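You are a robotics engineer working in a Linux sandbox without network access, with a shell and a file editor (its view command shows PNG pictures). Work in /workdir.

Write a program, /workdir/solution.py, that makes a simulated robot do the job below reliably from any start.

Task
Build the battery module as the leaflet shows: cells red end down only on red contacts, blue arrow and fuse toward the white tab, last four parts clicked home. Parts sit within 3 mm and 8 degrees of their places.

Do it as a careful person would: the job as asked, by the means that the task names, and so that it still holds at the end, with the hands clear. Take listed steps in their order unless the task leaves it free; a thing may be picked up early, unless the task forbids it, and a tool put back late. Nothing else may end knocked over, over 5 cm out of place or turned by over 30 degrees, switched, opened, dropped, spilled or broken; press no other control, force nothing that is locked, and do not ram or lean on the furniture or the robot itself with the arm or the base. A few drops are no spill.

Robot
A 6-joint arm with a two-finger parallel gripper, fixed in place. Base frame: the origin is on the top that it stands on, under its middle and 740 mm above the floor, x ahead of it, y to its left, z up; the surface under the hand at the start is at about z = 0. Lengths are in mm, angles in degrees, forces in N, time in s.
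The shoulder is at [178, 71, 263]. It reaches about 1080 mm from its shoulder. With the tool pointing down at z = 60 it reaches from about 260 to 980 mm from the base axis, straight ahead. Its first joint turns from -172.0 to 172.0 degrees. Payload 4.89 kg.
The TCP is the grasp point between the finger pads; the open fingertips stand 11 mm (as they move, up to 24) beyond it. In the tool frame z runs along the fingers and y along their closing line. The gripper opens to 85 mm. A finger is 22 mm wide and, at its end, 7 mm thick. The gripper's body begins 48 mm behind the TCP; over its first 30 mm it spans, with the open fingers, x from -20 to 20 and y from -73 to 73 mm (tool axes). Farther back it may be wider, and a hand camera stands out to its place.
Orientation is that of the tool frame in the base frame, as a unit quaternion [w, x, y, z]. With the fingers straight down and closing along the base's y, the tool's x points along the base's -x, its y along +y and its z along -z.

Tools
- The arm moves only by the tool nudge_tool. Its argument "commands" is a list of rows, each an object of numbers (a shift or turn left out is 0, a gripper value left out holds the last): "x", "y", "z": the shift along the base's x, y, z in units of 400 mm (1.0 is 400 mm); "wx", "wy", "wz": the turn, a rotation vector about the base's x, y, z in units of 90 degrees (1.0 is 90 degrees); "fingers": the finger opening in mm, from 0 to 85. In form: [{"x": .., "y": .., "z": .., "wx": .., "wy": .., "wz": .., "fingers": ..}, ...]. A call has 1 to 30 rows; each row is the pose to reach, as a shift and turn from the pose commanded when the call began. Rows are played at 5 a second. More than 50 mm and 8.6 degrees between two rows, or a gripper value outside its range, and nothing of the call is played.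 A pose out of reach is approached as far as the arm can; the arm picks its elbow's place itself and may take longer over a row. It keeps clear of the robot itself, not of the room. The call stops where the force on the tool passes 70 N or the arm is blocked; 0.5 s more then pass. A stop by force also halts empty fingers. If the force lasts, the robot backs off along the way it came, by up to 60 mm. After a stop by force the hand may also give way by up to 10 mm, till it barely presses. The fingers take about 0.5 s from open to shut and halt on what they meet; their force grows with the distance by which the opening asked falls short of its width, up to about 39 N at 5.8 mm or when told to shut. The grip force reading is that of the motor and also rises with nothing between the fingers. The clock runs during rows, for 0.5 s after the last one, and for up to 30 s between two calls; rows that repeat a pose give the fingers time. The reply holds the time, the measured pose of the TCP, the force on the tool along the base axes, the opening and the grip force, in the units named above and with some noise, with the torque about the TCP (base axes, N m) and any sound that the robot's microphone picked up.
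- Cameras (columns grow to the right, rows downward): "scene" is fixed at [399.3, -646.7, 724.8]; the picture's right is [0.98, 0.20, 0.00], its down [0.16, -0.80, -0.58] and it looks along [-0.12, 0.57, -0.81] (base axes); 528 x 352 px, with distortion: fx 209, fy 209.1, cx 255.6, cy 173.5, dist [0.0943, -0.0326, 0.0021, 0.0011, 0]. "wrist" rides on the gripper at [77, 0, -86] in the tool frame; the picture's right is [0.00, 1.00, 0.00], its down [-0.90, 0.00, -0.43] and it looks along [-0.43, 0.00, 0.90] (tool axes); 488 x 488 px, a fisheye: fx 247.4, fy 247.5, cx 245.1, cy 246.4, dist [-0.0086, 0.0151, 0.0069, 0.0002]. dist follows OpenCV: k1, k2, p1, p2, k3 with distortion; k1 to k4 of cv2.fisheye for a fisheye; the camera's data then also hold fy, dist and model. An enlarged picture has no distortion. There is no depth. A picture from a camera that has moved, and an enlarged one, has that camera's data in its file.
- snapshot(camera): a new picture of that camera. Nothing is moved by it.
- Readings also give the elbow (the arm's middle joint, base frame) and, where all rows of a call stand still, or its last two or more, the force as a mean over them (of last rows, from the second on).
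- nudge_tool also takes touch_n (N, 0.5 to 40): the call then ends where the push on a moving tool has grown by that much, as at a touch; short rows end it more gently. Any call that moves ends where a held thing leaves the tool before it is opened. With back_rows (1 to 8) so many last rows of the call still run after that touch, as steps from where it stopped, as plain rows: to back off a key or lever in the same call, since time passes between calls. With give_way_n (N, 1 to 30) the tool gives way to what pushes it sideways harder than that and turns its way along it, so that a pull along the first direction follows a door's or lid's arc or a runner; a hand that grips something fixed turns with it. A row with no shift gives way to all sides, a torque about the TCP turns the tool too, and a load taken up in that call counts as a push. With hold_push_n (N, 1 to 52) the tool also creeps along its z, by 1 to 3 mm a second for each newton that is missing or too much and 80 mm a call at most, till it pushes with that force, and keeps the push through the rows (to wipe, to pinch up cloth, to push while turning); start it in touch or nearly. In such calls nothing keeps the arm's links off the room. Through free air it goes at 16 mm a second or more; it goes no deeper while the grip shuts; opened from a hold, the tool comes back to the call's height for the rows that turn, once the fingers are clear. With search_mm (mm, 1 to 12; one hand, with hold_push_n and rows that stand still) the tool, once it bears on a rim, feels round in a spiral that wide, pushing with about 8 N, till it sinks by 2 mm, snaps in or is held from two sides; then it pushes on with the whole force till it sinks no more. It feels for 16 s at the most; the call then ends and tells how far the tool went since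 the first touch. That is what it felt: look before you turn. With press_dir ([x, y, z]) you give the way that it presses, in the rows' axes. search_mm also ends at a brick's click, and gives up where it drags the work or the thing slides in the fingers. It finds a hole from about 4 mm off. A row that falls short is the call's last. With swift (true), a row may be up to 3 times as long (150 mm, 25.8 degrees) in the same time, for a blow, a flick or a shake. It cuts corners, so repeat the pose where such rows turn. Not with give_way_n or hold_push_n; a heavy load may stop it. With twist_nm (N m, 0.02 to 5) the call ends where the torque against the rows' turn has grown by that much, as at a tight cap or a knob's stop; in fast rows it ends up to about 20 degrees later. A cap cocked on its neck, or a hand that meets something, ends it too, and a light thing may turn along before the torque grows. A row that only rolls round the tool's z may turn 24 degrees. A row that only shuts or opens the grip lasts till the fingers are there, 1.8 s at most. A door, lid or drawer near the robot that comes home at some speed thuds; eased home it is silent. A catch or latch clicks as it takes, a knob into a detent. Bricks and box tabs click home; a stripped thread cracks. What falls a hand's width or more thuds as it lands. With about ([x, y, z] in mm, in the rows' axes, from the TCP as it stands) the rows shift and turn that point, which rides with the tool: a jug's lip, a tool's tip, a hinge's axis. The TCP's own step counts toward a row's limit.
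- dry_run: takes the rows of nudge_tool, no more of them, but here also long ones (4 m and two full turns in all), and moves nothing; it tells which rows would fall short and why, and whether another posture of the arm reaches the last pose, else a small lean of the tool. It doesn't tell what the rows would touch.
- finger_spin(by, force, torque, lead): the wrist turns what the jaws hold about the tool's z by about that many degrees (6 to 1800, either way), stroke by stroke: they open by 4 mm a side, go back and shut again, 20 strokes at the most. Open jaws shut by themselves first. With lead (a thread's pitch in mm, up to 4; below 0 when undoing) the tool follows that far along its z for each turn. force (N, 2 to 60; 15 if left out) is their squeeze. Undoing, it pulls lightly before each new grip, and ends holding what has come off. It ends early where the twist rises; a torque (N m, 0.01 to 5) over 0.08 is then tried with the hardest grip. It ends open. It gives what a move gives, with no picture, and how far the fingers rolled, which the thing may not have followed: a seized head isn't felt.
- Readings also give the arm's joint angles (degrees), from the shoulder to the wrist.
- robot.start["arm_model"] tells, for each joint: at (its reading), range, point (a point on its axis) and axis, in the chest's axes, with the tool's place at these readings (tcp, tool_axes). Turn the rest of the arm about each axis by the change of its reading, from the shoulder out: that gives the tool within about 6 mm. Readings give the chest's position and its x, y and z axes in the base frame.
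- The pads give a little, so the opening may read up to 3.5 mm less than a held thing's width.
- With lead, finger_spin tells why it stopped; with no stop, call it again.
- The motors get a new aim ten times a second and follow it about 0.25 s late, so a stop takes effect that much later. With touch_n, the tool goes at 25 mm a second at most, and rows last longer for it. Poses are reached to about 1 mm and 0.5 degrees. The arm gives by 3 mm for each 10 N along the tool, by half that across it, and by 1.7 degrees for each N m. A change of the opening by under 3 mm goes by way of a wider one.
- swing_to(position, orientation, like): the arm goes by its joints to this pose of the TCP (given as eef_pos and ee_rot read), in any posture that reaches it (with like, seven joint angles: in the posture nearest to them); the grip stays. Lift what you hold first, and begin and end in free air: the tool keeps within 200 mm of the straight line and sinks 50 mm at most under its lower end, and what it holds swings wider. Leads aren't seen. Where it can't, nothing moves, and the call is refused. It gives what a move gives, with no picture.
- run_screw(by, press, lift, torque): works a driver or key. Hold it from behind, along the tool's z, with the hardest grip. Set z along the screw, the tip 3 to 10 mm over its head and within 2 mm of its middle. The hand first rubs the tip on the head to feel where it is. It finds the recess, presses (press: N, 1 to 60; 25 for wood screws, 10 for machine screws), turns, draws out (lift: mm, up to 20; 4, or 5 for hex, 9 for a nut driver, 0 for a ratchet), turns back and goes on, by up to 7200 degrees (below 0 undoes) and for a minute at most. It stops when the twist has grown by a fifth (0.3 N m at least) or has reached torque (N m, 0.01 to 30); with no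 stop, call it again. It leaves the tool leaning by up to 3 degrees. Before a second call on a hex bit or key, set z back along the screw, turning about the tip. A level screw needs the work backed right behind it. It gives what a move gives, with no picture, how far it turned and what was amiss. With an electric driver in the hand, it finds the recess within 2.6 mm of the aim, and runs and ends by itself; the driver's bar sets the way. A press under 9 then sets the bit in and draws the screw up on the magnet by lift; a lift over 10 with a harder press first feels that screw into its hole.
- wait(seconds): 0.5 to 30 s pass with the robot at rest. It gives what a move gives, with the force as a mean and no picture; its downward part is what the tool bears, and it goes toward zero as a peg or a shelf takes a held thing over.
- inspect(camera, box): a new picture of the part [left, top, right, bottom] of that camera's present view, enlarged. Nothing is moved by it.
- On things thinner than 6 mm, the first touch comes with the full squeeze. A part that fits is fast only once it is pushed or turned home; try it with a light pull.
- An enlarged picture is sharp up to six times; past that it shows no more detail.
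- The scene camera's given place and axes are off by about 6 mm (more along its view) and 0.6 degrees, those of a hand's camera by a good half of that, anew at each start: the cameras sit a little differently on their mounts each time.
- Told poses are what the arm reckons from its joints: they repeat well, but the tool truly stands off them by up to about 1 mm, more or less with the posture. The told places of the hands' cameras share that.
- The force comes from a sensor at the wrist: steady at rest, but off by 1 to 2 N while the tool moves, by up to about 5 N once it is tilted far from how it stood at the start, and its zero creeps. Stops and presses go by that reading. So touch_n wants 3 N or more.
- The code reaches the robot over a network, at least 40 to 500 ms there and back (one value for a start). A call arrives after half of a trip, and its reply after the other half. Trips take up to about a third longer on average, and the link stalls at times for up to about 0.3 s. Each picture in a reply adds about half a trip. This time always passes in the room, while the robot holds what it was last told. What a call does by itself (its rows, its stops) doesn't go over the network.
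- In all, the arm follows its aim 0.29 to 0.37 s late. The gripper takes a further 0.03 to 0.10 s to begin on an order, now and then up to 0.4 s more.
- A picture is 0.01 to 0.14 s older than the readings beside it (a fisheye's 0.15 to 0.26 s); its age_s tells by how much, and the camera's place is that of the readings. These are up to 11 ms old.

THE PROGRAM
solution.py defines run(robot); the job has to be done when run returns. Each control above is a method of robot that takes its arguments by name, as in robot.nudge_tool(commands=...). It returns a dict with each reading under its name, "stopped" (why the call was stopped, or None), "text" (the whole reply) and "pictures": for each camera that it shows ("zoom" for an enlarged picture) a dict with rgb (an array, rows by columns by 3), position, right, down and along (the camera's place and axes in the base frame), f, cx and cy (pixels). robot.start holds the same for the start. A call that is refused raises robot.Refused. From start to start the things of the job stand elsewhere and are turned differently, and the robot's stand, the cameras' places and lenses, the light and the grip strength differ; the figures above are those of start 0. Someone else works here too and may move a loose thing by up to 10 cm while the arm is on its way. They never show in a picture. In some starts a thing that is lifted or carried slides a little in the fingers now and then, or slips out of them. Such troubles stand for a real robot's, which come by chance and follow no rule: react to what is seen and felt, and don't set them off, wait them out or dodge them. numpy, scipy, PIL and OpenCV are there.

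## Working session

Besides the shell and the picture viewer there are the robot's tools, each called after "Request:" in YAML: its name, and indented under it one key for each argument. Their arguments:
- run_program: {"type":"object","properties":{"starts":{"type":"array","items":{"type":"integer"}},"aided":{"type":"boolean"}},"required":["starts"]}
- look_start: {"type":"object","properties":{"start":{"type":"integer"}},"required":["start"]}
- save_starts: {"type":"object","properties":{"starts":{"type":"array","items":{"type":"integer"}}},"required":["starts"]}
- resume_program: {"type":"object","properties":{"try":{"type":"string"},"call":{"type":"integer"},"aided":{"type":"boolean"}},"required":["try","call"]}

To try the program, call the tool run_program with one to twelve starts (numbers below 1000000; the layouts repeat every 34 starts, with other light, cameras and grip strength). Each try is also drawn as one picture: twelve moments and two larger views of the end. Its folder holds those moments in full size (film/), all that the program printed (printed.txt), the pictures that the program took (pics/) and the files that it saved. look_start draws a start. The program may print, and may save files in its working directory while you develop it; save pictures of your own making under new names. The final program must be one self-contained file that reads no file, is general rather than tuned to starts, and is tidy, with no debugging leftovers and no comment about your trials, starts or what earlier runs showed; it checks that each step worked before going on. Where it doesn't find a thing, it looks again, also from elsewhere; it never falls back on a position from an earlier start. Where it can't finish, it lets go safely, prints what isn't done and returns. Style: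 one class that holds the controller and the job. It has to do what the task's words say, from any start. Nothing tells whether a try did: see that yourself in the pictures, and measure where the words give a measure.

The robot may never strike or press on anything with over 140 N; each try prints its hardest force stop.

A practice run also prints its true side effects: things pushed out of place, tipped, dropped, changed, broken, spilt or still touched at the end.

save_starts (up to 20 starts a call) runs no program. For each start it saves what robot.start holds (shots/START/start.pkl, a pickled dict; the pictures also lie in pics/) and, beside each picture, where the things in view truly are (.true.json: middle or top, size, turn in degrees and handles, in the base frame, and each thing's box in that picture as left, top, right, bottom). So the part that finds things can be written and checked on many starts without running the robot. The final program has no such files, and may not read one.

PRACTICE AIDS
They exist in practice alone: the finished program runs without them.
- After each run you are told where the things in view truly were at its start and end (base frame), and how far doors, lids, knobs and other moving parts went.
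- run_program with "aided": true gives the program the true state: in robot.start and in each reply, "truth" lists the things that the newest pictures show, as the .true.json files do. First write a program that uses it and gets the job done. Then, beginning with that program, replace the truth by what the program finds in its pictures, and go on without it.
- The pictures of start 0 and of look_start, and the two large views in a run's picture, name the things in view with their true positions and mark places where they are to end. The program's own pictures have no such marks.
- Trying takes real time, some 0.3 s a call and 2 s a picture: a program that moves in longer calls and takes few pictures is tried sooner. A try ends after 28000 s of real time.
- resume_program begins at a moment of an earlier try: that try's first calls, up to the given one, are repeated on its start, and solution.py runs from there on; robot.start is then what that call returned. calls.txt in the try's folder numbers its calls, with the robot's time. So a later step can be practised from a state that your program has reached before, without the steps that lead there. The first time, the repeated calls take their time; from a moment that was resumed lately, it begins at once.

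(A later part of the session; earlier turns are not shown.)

View /workdir/dev/sheet0.png

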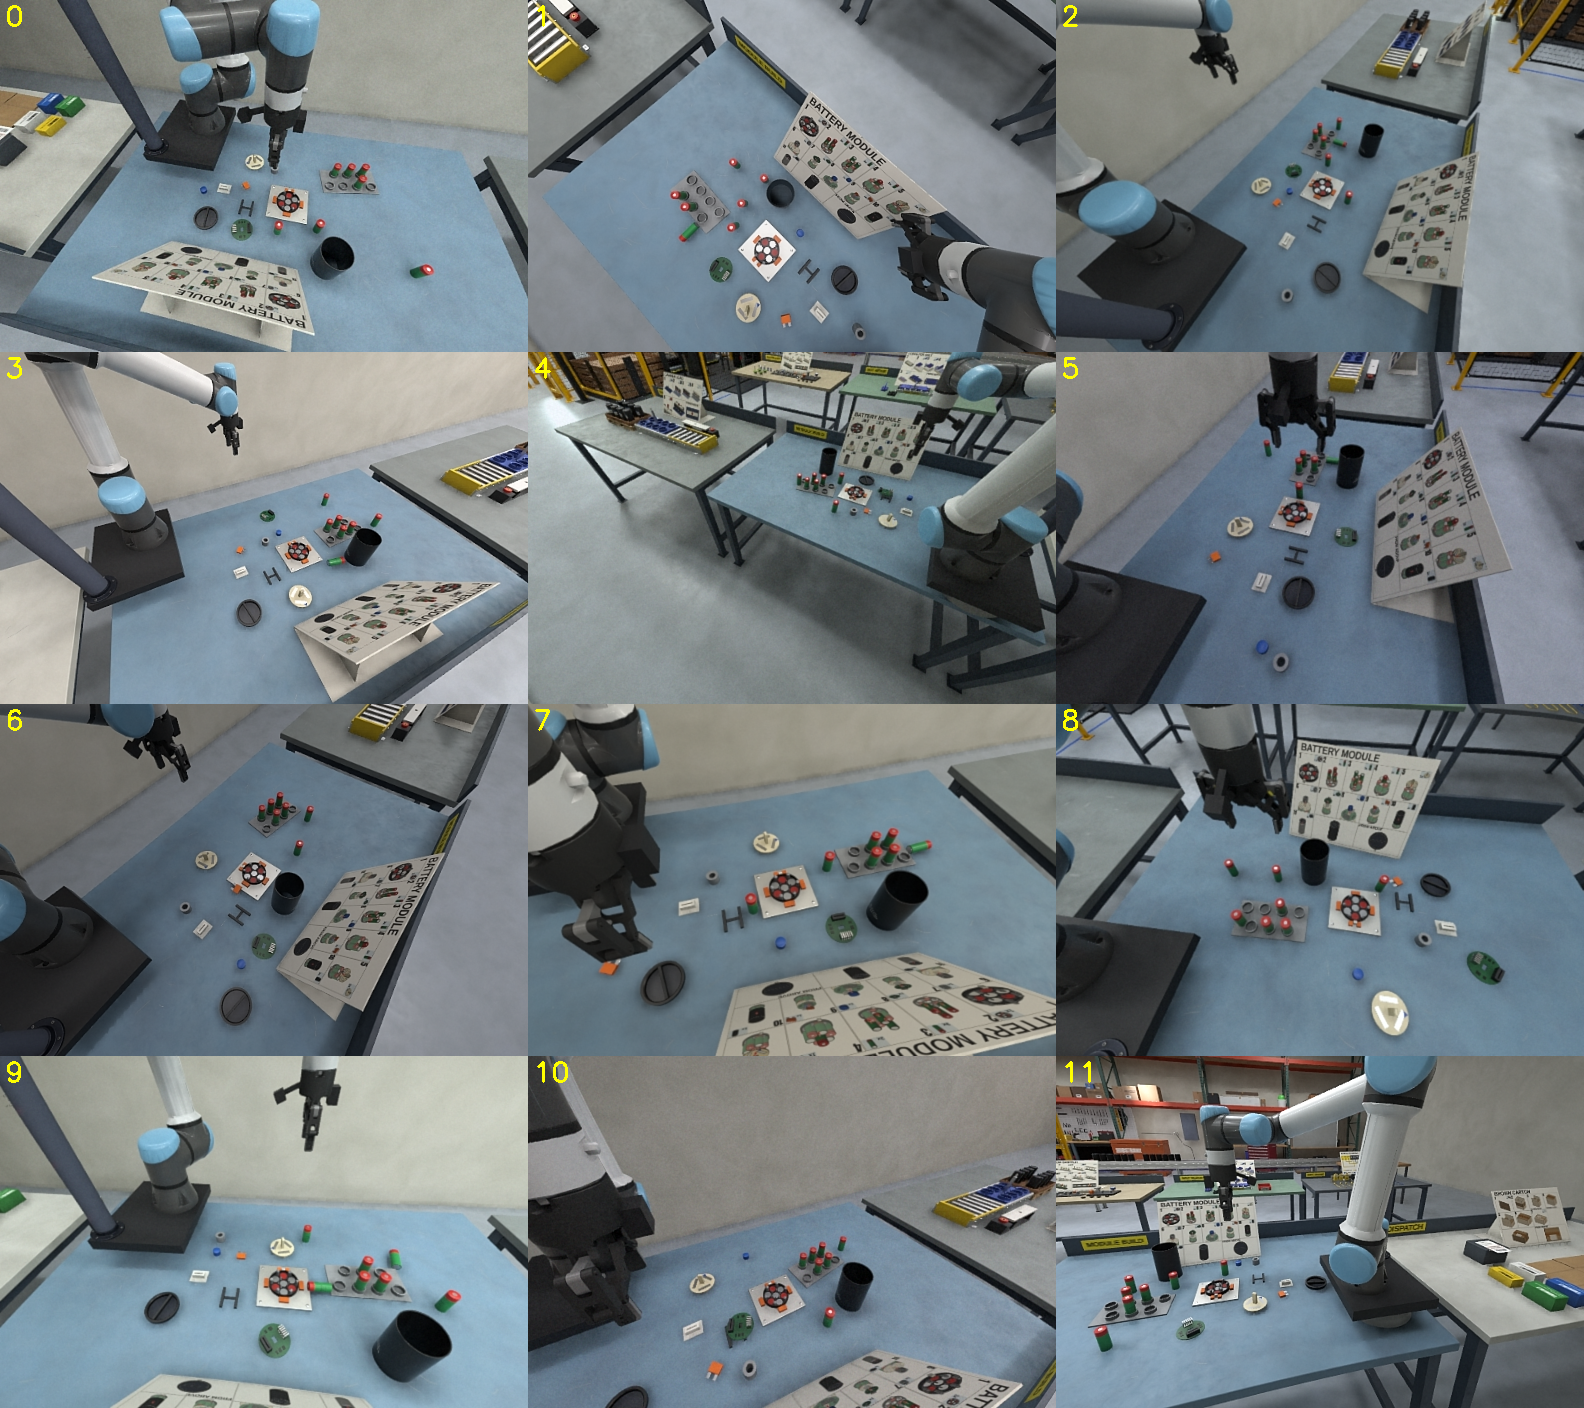

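View /workdir/dev/sheet1.png

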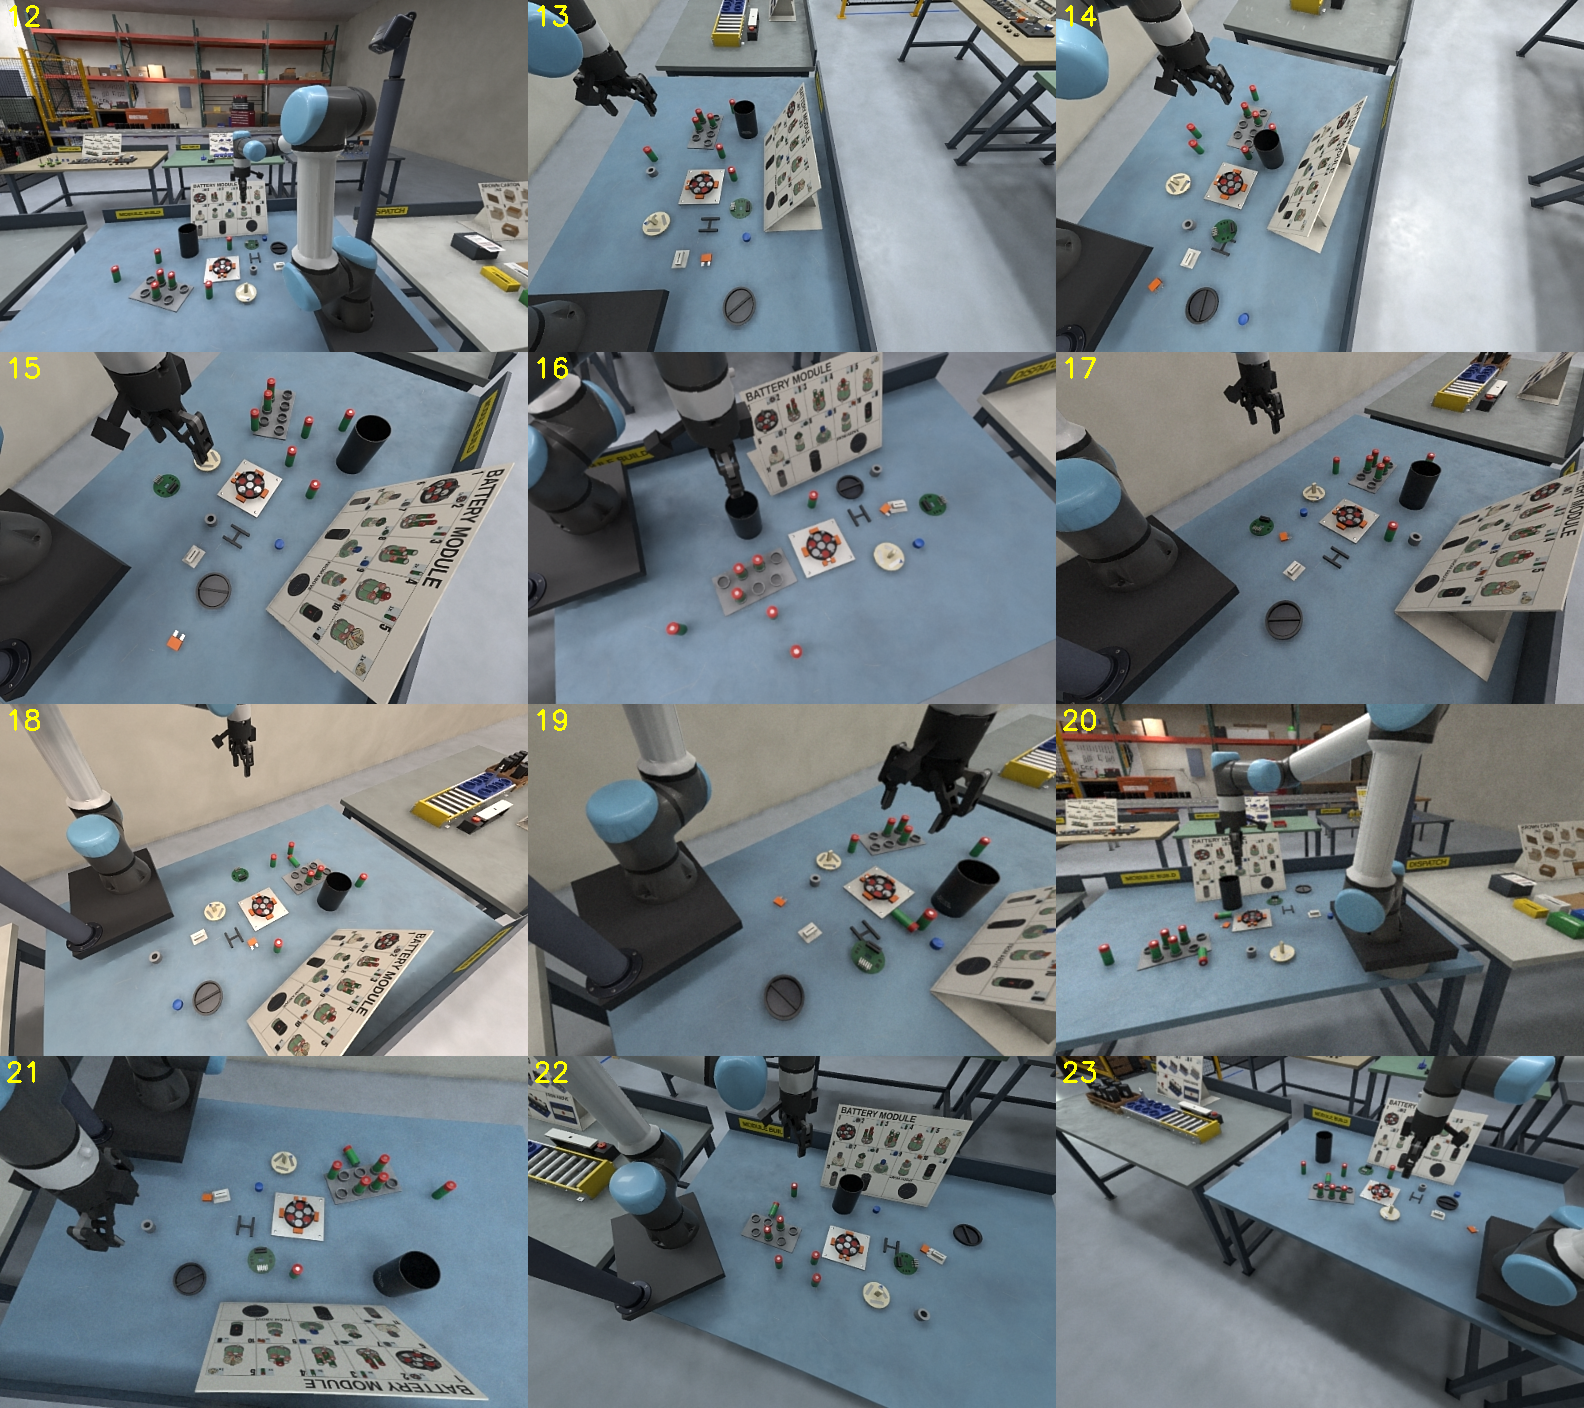

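View /workdir/dev/sheet2.png

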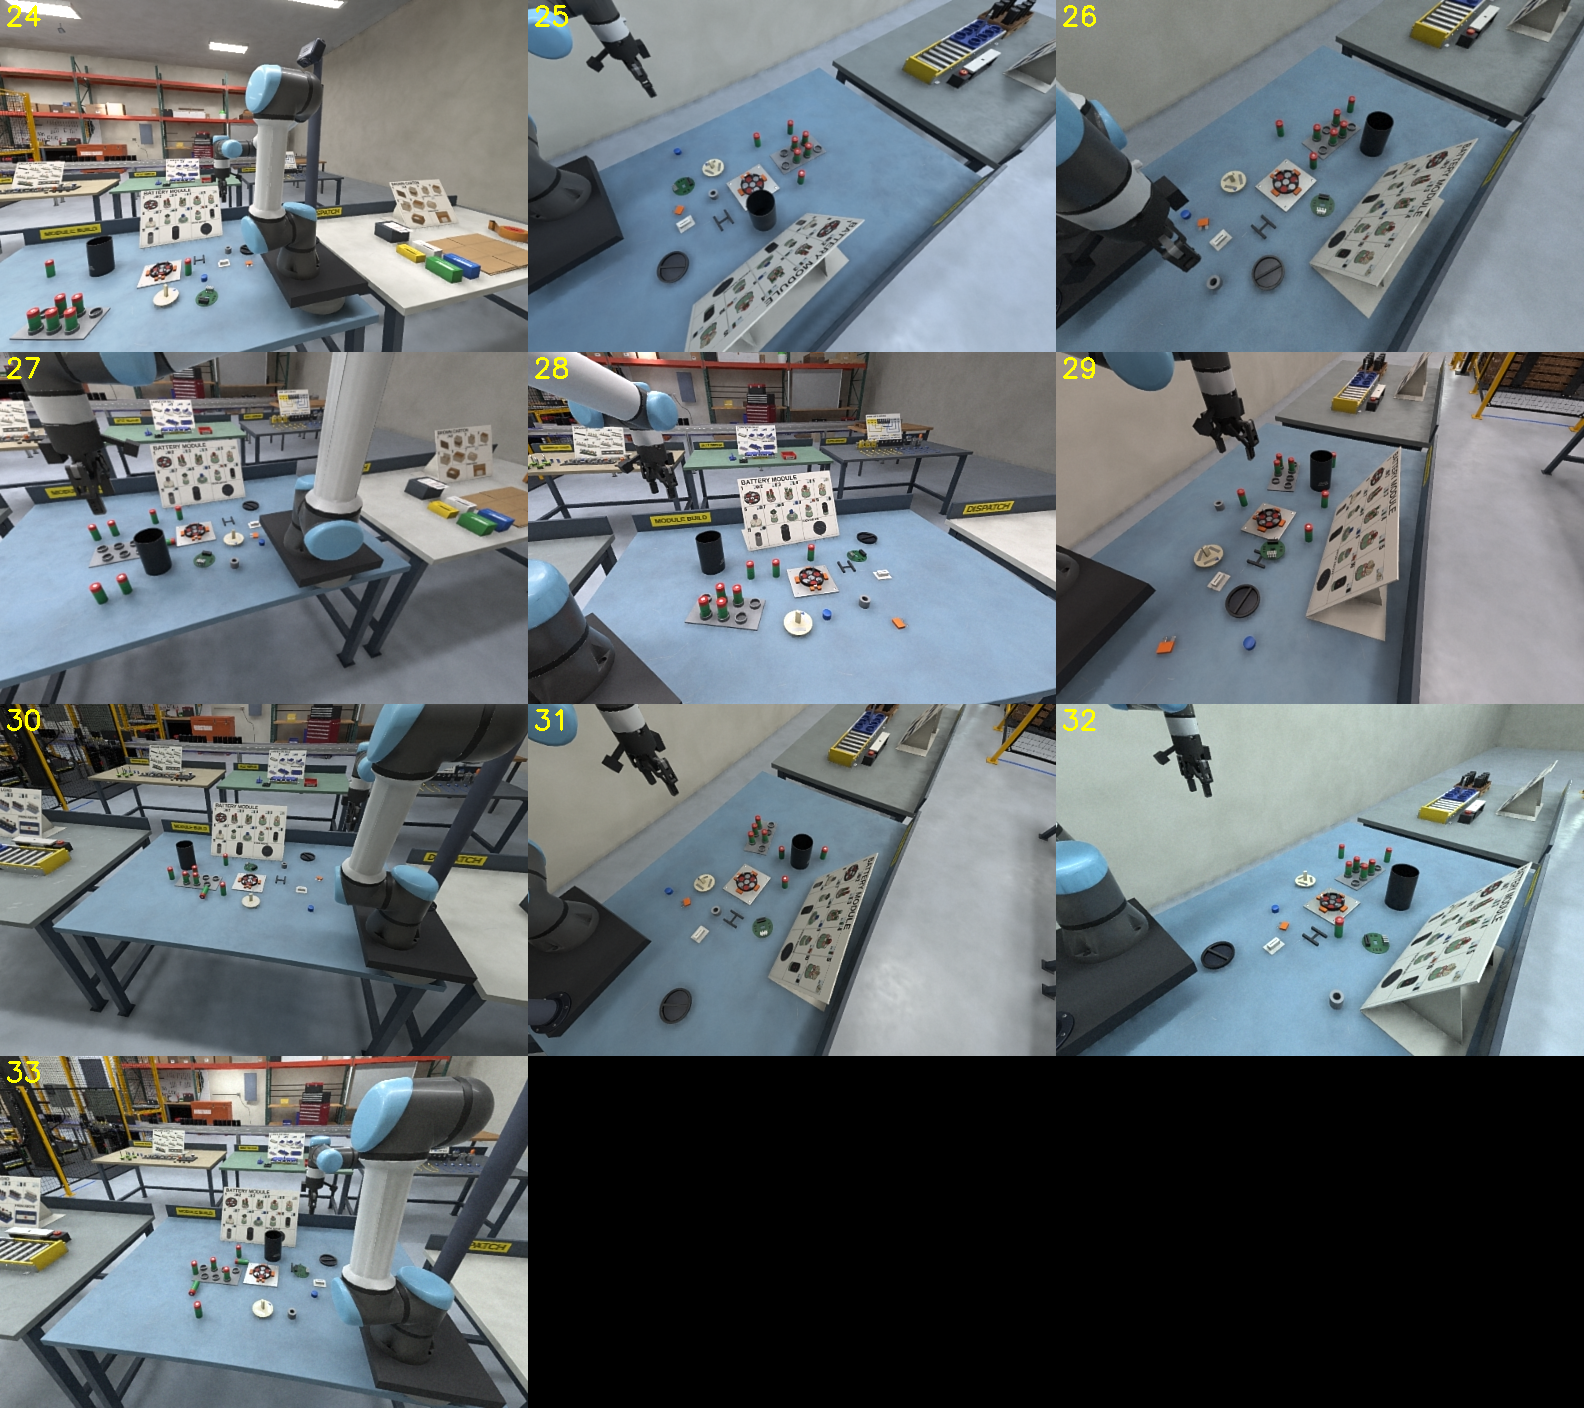

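```bash
cd /workdir; cat > solution.py <<'E'
def run(robot):
    r=robot.inspect(camera='scene',box=[228,30,390,160])
    print(r['text']); print({k:(v if k!='rgb' else v.shape) for k,v in r['pictures']['zoom'].items()})
    for b in ([232,45,300,100],[280,45,345,105],[320,50,390,110],[228,90,295,140],[275,95,340,150],[310,100,380,160],[268,175,332,240]):
        r=robot.inspect(camera='scene',box=b)
        print({k:(v if k!='rgb' else v.shape) for k,v in r['pictures']['zoom'].items()})
E
python3 - <<'E'
import pickle,json,numpy as np
from collections import Counter
for i in range(34):
    T={}
    for c in ('scene','wrist'):
        for t in json.load(open(f'/workdir/shots/{i}/pics/000_{c}.true.json'))['things']:
            T[(t['name'],tuple(t['centre']))]=t
    print(i,'; '.join(f"{t['name'].split()[-1]} {[int(v) for v in t['centre']]} y{t['yaw']:.0f} t{t['tilt']}" for t in T.values() if t['tilt']!=0 and t['name']!='orange fuse' or t['name'] in('module leaflet','board rest','orange fuse')), set(t['name'] for t in T.values())-{'green battery cell','bus plate','spacer sleeve','guard board','retainer cap','orange fuse','module case','module lid','contact base','board rest','module leaflet'})
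E
```

```text
0 fuse [273, -219, 5] y128 t90; rest [300, -310, 5] y180 t0 set()
1 cell [543, -570, 13] y135 t90; fuse [215, -289, 5] y10 t90; leaflet [36, -750, 133] y134 t0; rest [134, -431, 5] y135 t0 set()
2 cell [780, -268, 13] y1 t90; fuse [355, -183, 5] y171 t90 set()
3 cell [712, -360, 13] y-100 t90; fuse [385, -149, 5] y-134 t90 set()
4 board [366, -399, 17] y97 t11; fuse [406, -208, 5] y97 t90; rest [350, -360, 5] y-180 t0 {'fuse block'}
5 cell [910, -297, 13] y-98 t90; cell [823, -377, 13] y2 t90; fuse [279, -128, 5] y50 t90; rest [350, -360, 5] y180 t0 set()
6 fuse [468, -242, 10] y2 t89 {'cell rack'}
7 cell [929, -268, 13] y94 t90; fuse [81, -401, 5] y-27 t90; rest [350, -360, 5] y180 t0 {'fuse block'}
8 fuse [430, -731, 5] y32 t90 {'cell rack'}
9 cell [550, -262, 17] y84 t82; cell [799, -133, 13] y166 t90; fuse [312, -151, 5] y0 t90 {'cell rack'}
10 fuse [332, -422, 5] y137 t90; rest [400, -360, 5] y180 t0 {'fuse block'}
11 fuse [315, -131, 5] y102 t90; rest [400, -260, 5] y180 t0 set()
12 fuse [68, -365, 5] y-105 t90; leaflet [413, -638, 133] y180 t0; rest [300, -360, 5] y180 t0 set()
13 fuse [239, -271, 5] y94 t90; rest [350, -260, 5] y180 t0 set()
14 board [248, -359, 16] y34 t10; fuse [55, -241, 5] y158 t90 {'cell rack'}
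15 fuse [73, -382, 5] y-84 t90; rest [350, -360, 5] y180 t0 set()
16 fuse [835, -255, 7] y-156 t90 {'cell rack'}
17 fuse [368, -145, 5] y-123 t90 {'fuse block'}
18 cell [695, -179, 13] y178 t90; fuse [347, -414, 5] y180 t90 set()
19 cell [513, -417, 13] y176 t90; board [362, -426, 15] y106 t8; fuse [295, -168, 5] y-75 t90; rest [408, -380, 5] y172 t0 set()
20 cell [566, -358, 13] y90 t90; cell [604, -110, 13] y11 t90; fuse [554, -295, 5] y-110 t90 {'cell rack'}
21 cell [652, -88, 13] y-153 t90; fuse [225, -278, 7] y3 t90; rest [350, -360, 5] y180 t0 {'fuse block'}
22 cell [404, -15, 13] y-44 t90; board [713, -417, 15] y-122 t7; fuse [812, -407, 5] y-155 t91 {'cell rack'}
23 cell [802, -226, 13] y23 t90; fuse [164, -229, 5] y133 t90 {'fuse block'}
24 fuse [189, -209, 5] y-4 t90; rest [400, -310, 5] y180 t0 {'fuse block'}
25 fuse [294, -182, 5] y40 t90 set()
26 fuse [242, -220, 5] y143 t90; rest [350, -360, 5] y180 t0 {'fuse block'}
27 cell [512, -268, 13] y90 t90; fuse [171, -219, 5] y-106 t90 {'cell rack'}
28 fuse [633, -490, 5] y-131 t90 {'cell rack'}
29 board [392, -383, 19] y116 t1; fuse [75, -290, 5] y-65 t90; rest [350, -360, 5] y180 t0 set()
30 cell [789, -185, 13] y2 t90; fuse [262, -402, 5] y-31 t90; rest [450, -360, 5] y180 t0 {'fuse block'}
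31 fuse [305, -161, 5] y57 t90 {'cell rack'}
32 fuse [415, -206, 5] y24 t90 set()
33 cell [608, -373, 13] y-88 t90; cell [771, -176, 13] y-178 t90; board [322, -353, 18] y88 t13; fuse [101, -264, 5] y-67 t90; rest [346, -380, 5] y180 t0 {'fuse block'}
```

Request:
run_program:
  starts: [8]

```text
start 8: the program ran to its end; ended at 1 s after 8 calls; force stops 0; side effects: none; picture: runs/004_start8/film.png
truly, at the start (base frame, mm): green battery cell middle [383.0, -192.0, 33.0], turned 16.0 degrees; green battery cell middle [384.0, -343.0, 33.0], turned 19.0 degrees; green battery cell middle [269.0, -383.0, 39.0], turned -101.0 degrees; green battery cell middle [397.0, -676.0, 33.0], turned 81.0 degrees; green battery cell middle [219.0, -277.0, 39.0], turned -175.0 degrees; green battery cell middle [212.0, -360.0, 39.0], turned -32.0 degrees; green battery cell middle [214.0, -412.0, 39.0], turned -9.0 degrees; bus plate middle [69.0, -682.0, 27.0], turned 2.0 degrees; spacer sleeve middle [246.0, -782.0, 13.0], turned -148.0 degrees; guard board middle [205.0, -927.0, 10.0], turned -36.0 degrees; retainer cap middle [133.0, -610.0, 9.0], turned 104.0 degrees; orange fuse middle [430.0, -731.0, 5.0], turned 32.0 degrees; module case middle [418.0, -458.0, 68.0], turned -4.0 degrees; module lid middle [435.0, -850.0, 7.0], turned -112.0 degrees; cell rack middle [240.0, -358.0, 9.0], turned -87.0 degrees; contact base middle [306.0, -600.0, 22.0], turned -90.0 degrees
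truly, at the end (base frame, mm): green battery cell middle [383.0, -192.0, 33.0], turned 16.0 degrees; green battery cell middle [384.0, -343.0, 33.0], turned 19.0 degrees; green battery cell middle [269.0, -383.0, 39.0], turned -101.0 degrees; green battery cell middle [397.0, -676.0, 33.0], turned 81.0 degrees; green battery cell middle [219.0, -277.0, 39.0], turned -175.0 degrees; green battery cell middle [212.0, -360.0, 39.0], turned -32.0 degrees; green battery cell middle [214.0, -412.0, 39.0], turned -9.0 degrees; bus plate middle [69.0, -682.0, 27.0], turned 2.0 degrees; spacer sleeve middle [246.0, -782.0, 13.0], turned -148.0 degrees; guard board middle [205.0, -927.0, 10.0], turned -36.0 degrees; retainer cap middle [133.0, -610.0, 9.0], turned 104.0 degrees; orange fuse middle [430.0, -731.0, 5.0], turned 32.0 degrees; module case middle [418.0, -458.0, 68.0], turned -4.0 degrees; module lid middle [435.0, -850.0, 7.0], turned -112.0 degrees; cell rack middle [240.0, -358.0, 9.0], turned -87.0 degrees; contact base middle [306.0, -600.0, 22.0], turned -90.0 degrees
2.82 times; it has an f, cx and cy of its own
{'position': array([  53.1, -499.5,  564.6]), 'right': array([ 0.149 , -0.9888,  0.    ]), 'down': array([-0.8344, -0.1257, -0.5366]), 'along': array([ 0.5306,  0.08  , -0.8439]), 'f': 557.8, 'cx': 119.8, 'cy': 391.3, 'age_s': 0.035, 'rgb': (354, 528, 3)}
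{'position': array([  53.1, -499.5,  564.6]), 'right': array([ 0.149 , -0.9888,  0.    ]), 'down': array([-0.8344, -0.1257, -0.5366]), 'along': array([ 0.5306,  0.08  , -0.8439]), 'f': 1333.9, 'cx': 195.2, 'cy': 843.5, 'age_s': 0.042, 'rgb': (354, 528, 3)}
{'position': array([  53.1, -499.5,  564.6]), 'right': array([ 0.149 , -0.9888,  0.    ]), 'down': array([-0.8344, -0.1257, -0.5366]), 'along': array([ 0.5306,  0.08  , -0.8439]), 'f': 1209.9, 'cx': -75.3, 'cy': 764.1, 'age_s': 0.049, 'rgb': (354, 528, 3)}
{'position': array([  53.1, -499.5,  564.6]), 'right': array([ 0.149 , -0.9888,  0.    ]), 'down': array([-0.8344, -0.1257, -0.5366]), 'along': array([ 0.5306,  0.08  , -0.8439]), 'f': 1201.4, 'cx': -317.6, 'cy': 726.5, 'age_s': 0.046, 'rgb': (354, 528, 3)}
{'position': array([  53.1, -499.5,  564.6]), 'right': array([ 0.149 , -0.9888,  0.    ]), 'down': array([-0.8344, -0.1257, -0.5366]), 'along': array([ 0.5306,  0.08  , -0.8439]), 'f': 1424.6, 'cx': 221.9, 'cy': 594.2, 'age_s': 0.043, 'rgb': (354, 528, 3)}
{'position': array([  53.1, -499.5,  564.6]), 'right': array([ 0.149 , -0.9888,  0.    ]), 'down': array([-0.8344, -0.1257, -0.5366]), 'along': array([ 0.5306,  0.08  , -0.8439]), 'f': 1287.9, 'cx': -69.0, 'cy': 505.4, 'age_s': 0.039, 'rgb': (354, 528, 3)}
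{'position': array([  53.1, -499.5,  564.6]), 'right': array([ 0.149 , -0.9888,  0.    ]), 'down': array([-0.8344, -0.1257, -0.5366]), 'along': array([ 0.5306,  0.08  , -0.8439]), 'f': 1183.3, 'cx': -257.1, 'cy': 433.1, 'age_s': 0.036, 'rgb': (354, 528, 3)}
{'position': array([  53.1, -499.5,  564.6]), 'right': array([ 0.149 , -0.9888,  0.    ]), 'down': array([-0.8344, -0.1257, -0.5366]), 'along': array([ 0.5306,  0.08  , -0.8439]), 'f': 1088.8, 'cx': 22.7, 'cy': -7.7, 'age_s': 0.043, 'rgb': (354, 528, 3)}
```

```bash
cd /workdir; ls runs/004_start8 runs/004_start8/*/; cat > dev/mont.py <<'E'
import sys,cv2,numpy as np
out=sys.argv[1];n=int(sys.argv[2]);fs=sys.argv[3:]
ims=[cv2.imread(f) for f in fs]
H=max(i.shape[0] for i in ims);W=max(i.shape[1] for i in ims)
o=[]
for f,i in zip(fs,ims):
    c=np.zeros((H,W,3),np.uint8);c[:i.shape[0],:i.shape[1]]=i
    cv2.putText(c,f.split('/')[-1][:-4],(3,14),0,0.5,(0,255,255),1);o.append(c)
while len(o)%n:o.append(o[0]*0)
cv2.imwrite(out,np.vstack([np.hstack(o[k:k+n]) for k in range(0,len(o),n)]))
E
python3 dev/mont.py dev/m.png 3 runs/004_start8/pics/*zoom*.png
```

```text
runs/004_start8:
calls.txt
film
film.png
pics
printed.txt
solution.py

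runs/004_start8/film/:
00_0s.png
01_0s.png
02_0s.png
03_0s.png
04_0s.png
05_0s.png
06_1s.png
07_1s.png
08_1s.png
09_1s.png
10_1s.png
11_1s.png

runs/004_start8/pics/:
000_scene.json
000_scene.png
000_wrist.json
000_wrist.png
001_zoom.json
001_zoom.png
002_zoom.json
002_zoom.png
003_zoom.json
003_zoom.png
004_zoom.json
004_zoom.png
005_zoom.json
005_zoom.png
006_zoom.json
006_zoom.png
007_zoom.json
007_zoom.png
008_zoom.json
008_zoom.png
```

View /workdir/dev/m.png

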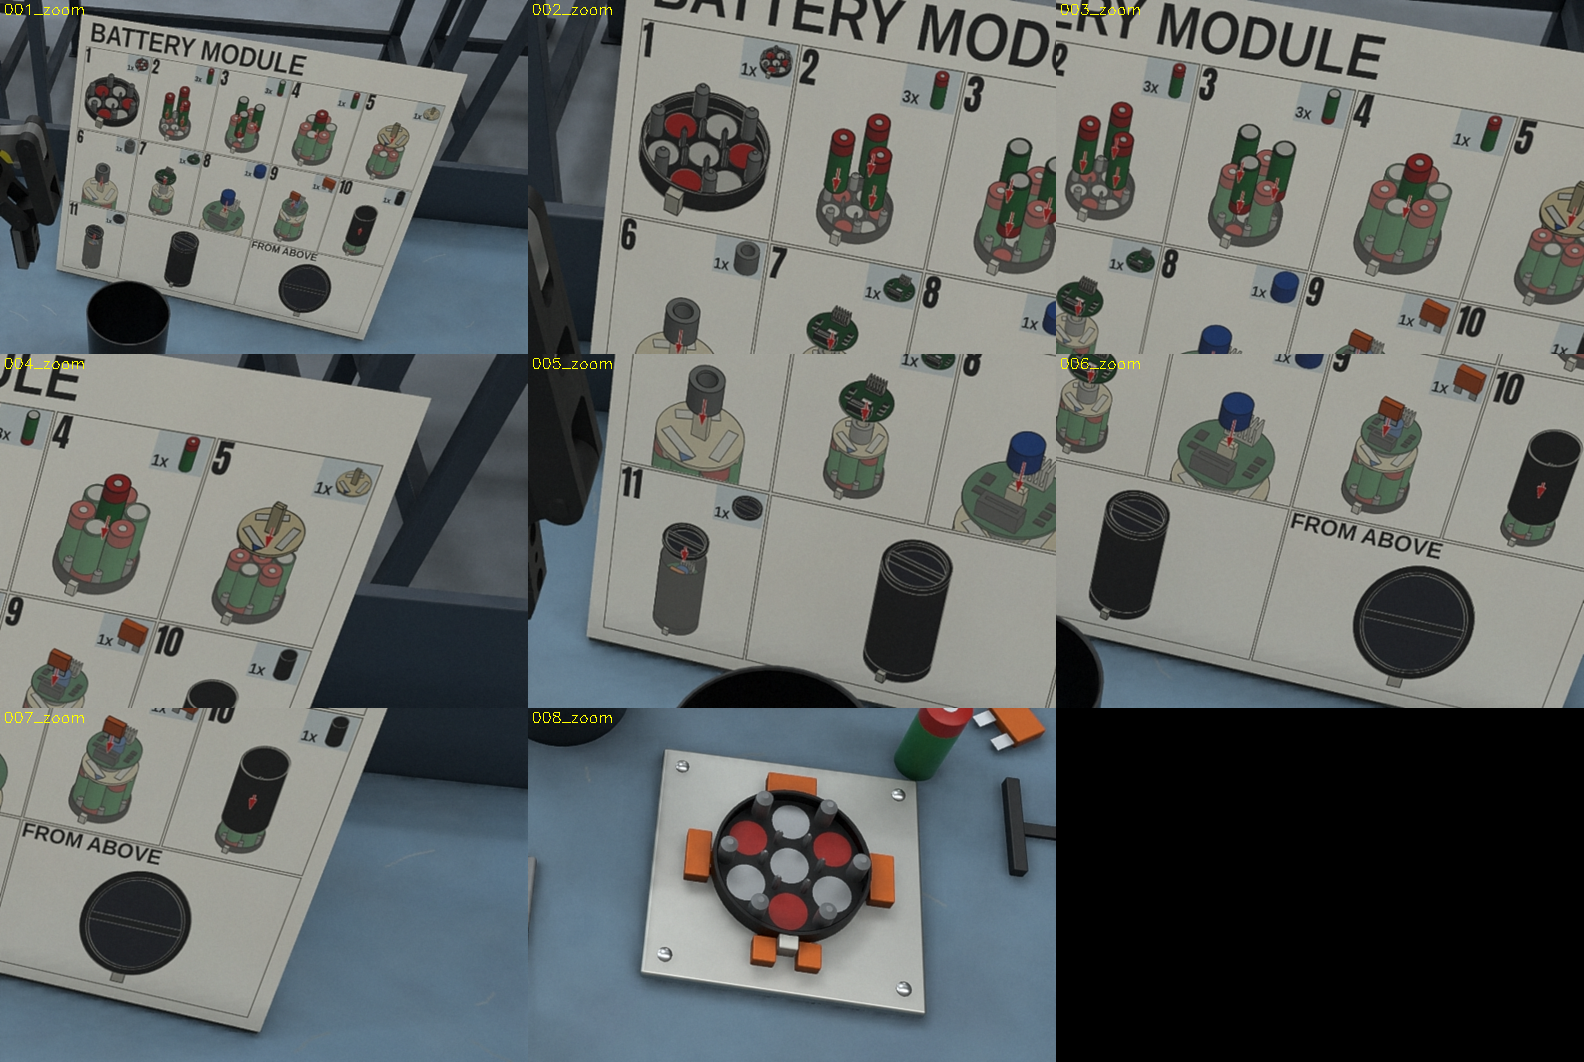

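View /workdir/runs/004_start8/film.png

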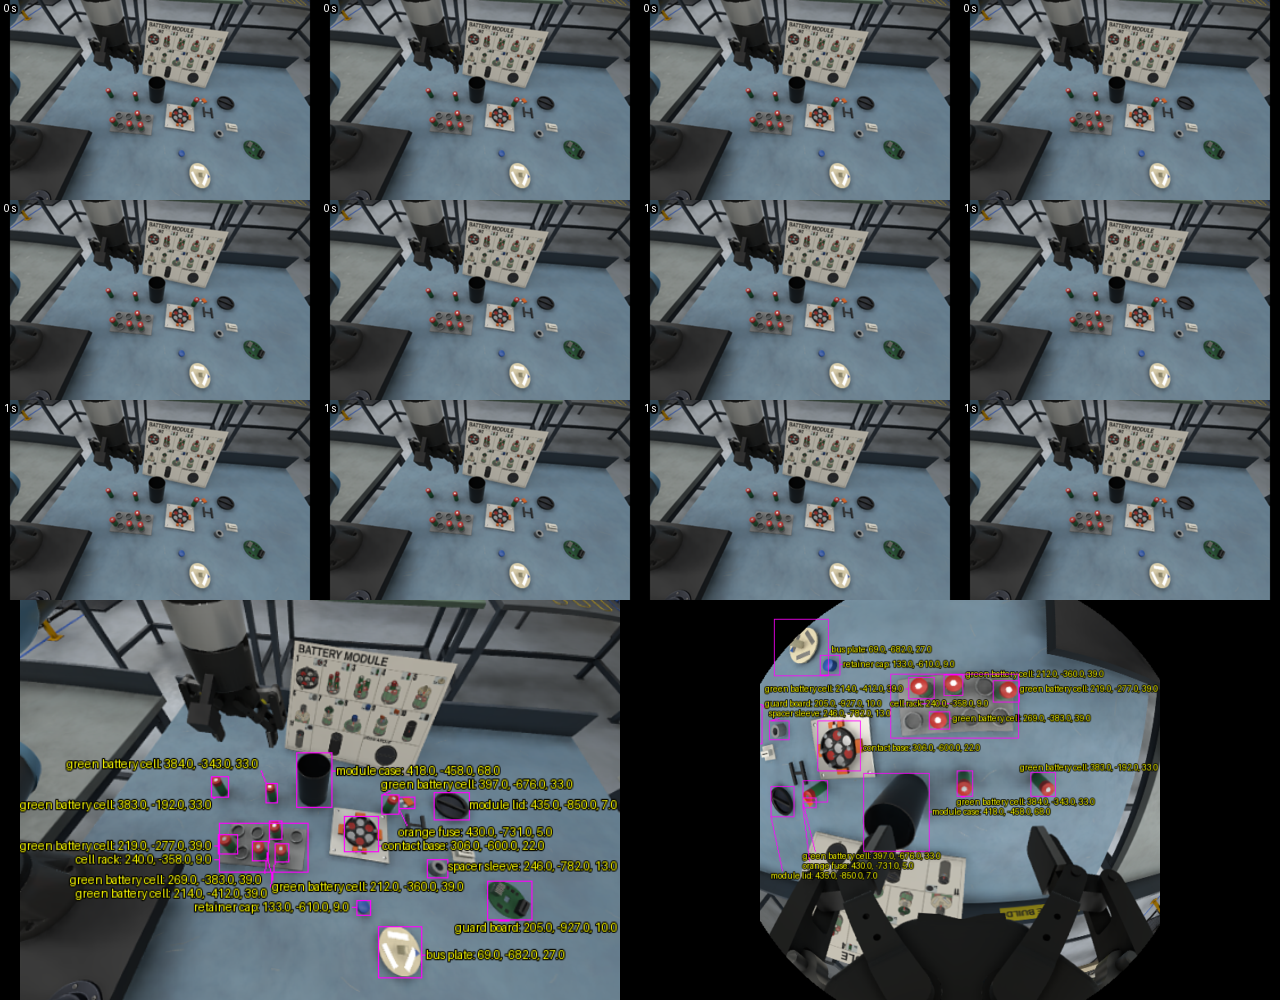

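```bash
cd /workdir; cat > dev/lib0.py <<'E'
import time, json, pickle
import numpy as np, cv2
from scipy.spatial.transform import Rotation as Rot
DOWN=np.diag([-1.,1,-1])
def rz(a): return Rot.from_euler('z',a,degrees=True).as_matrix()
def ry(a): return Rot.from_euler('y',a,degrees=True).as_matrix()
def ori(yaw,tilt=0): return rz(yaw)@ry(tilt)@DOWN
def quat2R(q): return Rot.from_quat([q[1],q[2],q[3],q[0]]).as_matrix()
def R2quat(R):
    q=Rot.from_matrix(R).as_quat(); return [float(q[3]),float(q[0]),float(q[1]),float(q[2])]
def project(pic,P):
    d=np.atleast_2d(P)-pic['position']
    x,y,z=d@pic['right'],d@pic['down'],d@pic['along']
    if pic.get('model')=='fisheye':
        r=np.hypot(x,y);t=np.arctan2(r,z);k=pic['dist']
        s=t*(1+k[0]*t**2+k[1]*t**4+k[2]*t**6+k[3]*t**8)/np.maximum(r,1e-9)
        return np.c_[pic['cx']+pic['f']*s*x,pic['cy']+pic['fy']*s*y]
    x,y=x/z,y/z
    if 'dist' in pic:
        k1,k2,p1,p2,k3=pic['dist'];r2=x*x+y*y;s=1+k1*r2+k2*r2**2+k3*r2**3
        x,y=x*s+2*p1*x*y+p2*(r2+2*x*x),y*s+p1*(r2+2*y*y)+2*p2*x*y
    return np.c_[pic['cx']+pic['f']*x,pic['cy']+pic.get('fy',pic['f'])*y]
class D:
    def __init__(s,robot):
        s.r=robot;s.last=robot.start;s.p=np.array(s.last['eef_pos']);s.R=quat2R(s.last['ee_rot']);s.g=85
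    def note(s,r,tag,t0):
        s.last=r
        print(tag,'t',r.get('time'),'wall %.1f'%(time.time()-t0),'pos',r['eef_pos'],'err',np.round(np.array(r['eef_pos'])-s.p,1),'F',r['wrist_force'],'gap',r['finger_gap'],r['gripper_force'],r['stopped'],list(r.get('pictures',{})))
    def go(s,p=None,R=None,g=None,step=45,hold=0,**kw):
        p=s.p if p is None else np.array(p,float);R=s.R if R is None else R
        if g is not None:s.g=g
        w=Rot.from_matrix(R@s.R.T).as_rotvec(degrees=True);d=p-s.p
        n=max(1,int(np.ceil(max(np.linalg.norm(d)/step,np.linalg.norm(w)/8))))
        rows=[]
        for i in list(range(1,n+1))+[n]*hold:
            a=d*i/n/400;b=w*i/n/90
            rows.append(dict(x=a[0],y=a[1],z=a[2],wx=b[0],wy=b[1],wz=b[2],fingers=s.g))
        t0=time.time();r=s.r.nudge_tool(commands=rows,**kw);s.p=p;s.R=R;s.note(r,'go',t0)
        if r['stopped']: print(r['text']); s.p=np.array(r['eef_pos']);s.R=quat2R(r['ee_rot'])
        return r
    def swing(s,p,R):
        t0=time.time();r=s.r.swing_to(position=[float(v) for v in p],orientation=R2quat(R));s.p=np.array(p,float);s.R=R;s.note(r,'swing',t0);print(r['joint angles']);return r
    def cam(s):
        pic=dict(s.r.start['pictures']['wrist']);R=quat2R(s.last['ee_rot']);p=np.array(s.last['eef_pos'])
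        pic.update(position=p+R@[77,0,-86],right=R@[0,1,0],down=R@[-.9027,0,-.4303],along=R@[-.4303,0,.9027]);return pic
    def zoom(s,P,rad):
        c=s.cam();u=project(c,P)[0];h=rad/np.linalg.norm(np.array(P)-c['position'])*247
        t0=time.time();r=s.r.inspect(camera='wrist',box=[int(u[0]-h),int(u[1]-h),int(u[0]+h),int(u[1]+h)]);print('zoom',r['text'],'%.1f'%(time.time()-t0));return r
E
cat dev/lib0.py > solution.py; cat >> solution.py <<'E'
def run(robot):
    d=D(robot)
    r=d.go([450,-256,200]);print(r['text']);print(r.keys())
    things=dict(base=([450,-256,20],60),bus=([288,-94,15],50),sleeve=([379,-119,13],25),board=([303,-393,10],48),cap=([120,-272,9],22),fuse=([273,-219,5],28),lid=([168,-379,7],52),block=([197,-240,5],35),cell=([426,-375,40],40),rack=([660,-110,20],110),case=([585,-448,90],90))
    for k,(P,rad) in things.items():
        z=190 if k=='case' else 110
        d.go([P[0]+77 if k!='case' else P[0]+77,P[1],200],hold=1)
        d.go([P[0]+77,P[1],z],hold=2)
        d.zoom(P,rad)
        d.go([P[0]-70,P[1],z if k!='base' else z],hold=2) if k not in('cap','lid') else d.go([P[0]+120,P[1],z],hold=2)
        d.zoom(P,rad)
        d.go([d.p[0],d.p[1],200])
E
```

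```text
(no output)
```

Request:
run_program:
  starts: [0]
  aided: true

```text
start 0: the program crashed; ended at 17 s after 16 calls; force stops 0; side effects: none; picture: runs/005_start0/film.png
truly, at the start (base frame, mm): green battery cell middle [849.0, -414.0, 33.0], turned 20.0 degrees; green battery cell middle [705.0, -135.0, 39.0], turned 153.0 degrees; green battery cell middle [559.0, -341.0, 33.0], turned -110.0 degrees; green battery cell middle [426.0, -375.0, 33.0], turned -34.0 degrees; green battery cell middle [721.0, -75.0, 39.0], turned -138.0 degrees; green battery cell middle [669.0, -84.0, 39.0], turned -115.0 degrees; green battery cell middle [618.0, -93.0, 39.0], turned -92.0 degrees; bus plate middle [288.0, -94.0, 27.0], turned -65.0 degrees; spacer sleeve middle [379.0, -119.0, 13.0], turned 22.0 degrees; guard board middle [303.0, -393.0, 10.0], turned 107.0 degrees; retainer cap middle [120.0, -272.0, 9.0], turned 162.0 degrees; orange fuse middle [273.0, -219.0, 5.0], turned 128.0 degrees; module case middle [585.0, -448.0, 68.0], turned -93.0 degrees; module lid middle [168.0, -379.0, 7.0], turned -84.0 degrees; contact base middle [450.0, -256.0, 22.0], turned 180.0 degrees; board rest middle [300.0, -310.0, 5.0], turned 180.0 degrees
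truly, at the end (base frame, mm): green battery cell middle [849.0, -414.0, 33.0], turned 20.0 degrees; green battery cell middle [705.0, -135.0, 39.0], turned 153.0 degrees; green battery cell middle [559.0, -341.0, 33.0], turned -110.0 degrees; green battery cell middle [426.0, -375.0, 33.0], turned -34.0 degrees; green battery cell middle [721.0, -75.0, 39.0], turned -138.0 degrees; green battery cell middle [669.0, -84.0, 39.0], turned -115.0 degrees; green battery cell middle [618.0, -93.0, 39.0], turned -92.0 degrees; bus plate middle [288.0, -94.0, 27.0], turned -65.0 degrees; spacer sleeve middle [379.0, -119.0, 13.0], turned 22.0 degrees; guard board middle [303.0, -393.0, 10.0], turned 107.0 degrees; retainer cap middle [120.0, -272.0, 9.0], turned 162.0 degrees; orange fuse middle [273.0, -219.0, 5.0], turned 128.0 degrees; module case middle [585.0, -448.0, 68.0], turned -93.0 degrees; module lid middle [168.0, -379.0, 7.0], turned -84.0 degrees; cell rack middle [674.0, -112.0, 9.0], turned -170.0 degrees; contact base middle [450.0, -256.0, 22.0], turned 180.0 degrees
0, -120.0]
chest position: [-0.0, 0.1, 262.9]
chest axes: [[1.0, 0.0, 0.0], [0.0, 1.0, 0.0], [0.0, 0.0, 1.0]]
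dict_keys(['stopped', 'text', 'time', 'eef_pos', 'ee_rot', 'wrist_force', 'wrist_torque', 'finger_gap', 'gripper_force', 'joint angles', 'elbow', "joints allow a turn about the tool's z of", 'chest position', 'chest axes', 'truth', 'pictures'])
go t 2.6 wall 0.8 pos [527.5, -255.6, 200.3] err [0.5 0.4 0.3] F [-0.3, 0.0, 0.0] gap 85.2 0.0 None []
go t 4.2 wall 0.9 pos [526.6, -255.8, 110.1] err [-0.4  0.2  0.1] F [-0.3, -0.5, 0.2] gap 85.2 0.1 None []
zoom 2.08 times; it has an f, cx and cy of its own 1.5
go t 6.2 wall 1.2 pos [380.3, -255.8, 110.3] err [0.3 0.2 0.3] F [-0.1, -0.3, -0.2] gap 85.2 0.1 None []
zoom 3.36 times; it has an f, cx and cy of its own 1.8
go t 7.5 wall 1.0 pos [380.1, -255.3, 200.2] err [0.1 0.7 0.2] F [-0.2, 0.3, -0.4] gap 85.2 0.0 None []
go t 9.3 wall 1.2 pos [364.7, -94.1, 199.7] err [-0.3 -0.1 -0.3] F [-0.1, -0.3, -0.4] gap 85.2 0.0 None []
go t 10.8 wall 1.1 pos [364.4, -93.9, 110.3] err [-0.6  0.1  0.3] F [0.1, -0.1, 0.7] gap 85.2 0.0 None []
zoom 2.70 times; it has an f, cx and cy of its own 1.3
go t 12.1 wall 0.9 pos [304.0, -94.3, 109.5] err [86.  -0.3 -0.5] F [-0.1, -0.5, 0.1] gap 85.2 0.1 None []
zoom 3.47 times; it has an f, cx and cy of its own 1.5
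go t 13.4 wall 0.9 pos [303.9, -93.4, 199.7] err [85.9  0.6 -0.3] F [-0.3, -0.3, 0.2] gap 85.2 0.0 None []
go t 15.5 wall 1.7 pos [541.3, -118.6, 199.8] err [85.3  0.4 -0.2] F [-0.6, -0.3, -0.1] gap 85.2 0.0 None []
go t 17.1 wall 1.2 pos [541.5, -118.8, 110.1] err [85.5  0.2  0.1] F [0.0, -0.2, 0.2] gap 85.2 0.0 None []
Traceback (most recent call last):
  File "solution.py", line 57, in run
    d.zoom(P,rad)
    ~~~~~~^^^^^^^
  File "solution.py", line 48, in zoom
    t0=time.time();r=s.r.inspect(camera='wrist',box=[int(u[0]-h),int(u[1]-h),int(u[0]+h),int(u[1]+h)]);print('zoom',r['text'],'%.1f'%(time.time()-t0));return r
                     ~~~~~~~~~~~^^^^^^^^^^^^^^^^^^^^^^^^^^^^^^^^^^^^^^^^^^^^^^^^^^^^^^^^^^^^^^^^^^^^^^
Refused: -3 is not a number from 0 to 488
```

```bash
cd /workdir; ls runs; ls runs/005*/pics | wc -l; head -c 2500 runs/005*/calls.txt
```

```text
002_start1
004_start8
005_start0
12
1 1.3 s nudge_tool
2 2.6 s nudge_tool
3 4.2 s nudge_tool
4 4.3 s inspect
5 6.2 s nudge_tool
6 6.3 s inspect
7 7.5 s nudge_tool
8 9.3 s nudge_tool
9 10.8 s nudge_tool
10 10.9 s inspect
11 12.1 s nudge_tool
12 12.2 s inspect
13 13.4 s nudge_tool
14 15.5 s nudge_tool
15 17.1 s nudge_tool
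```

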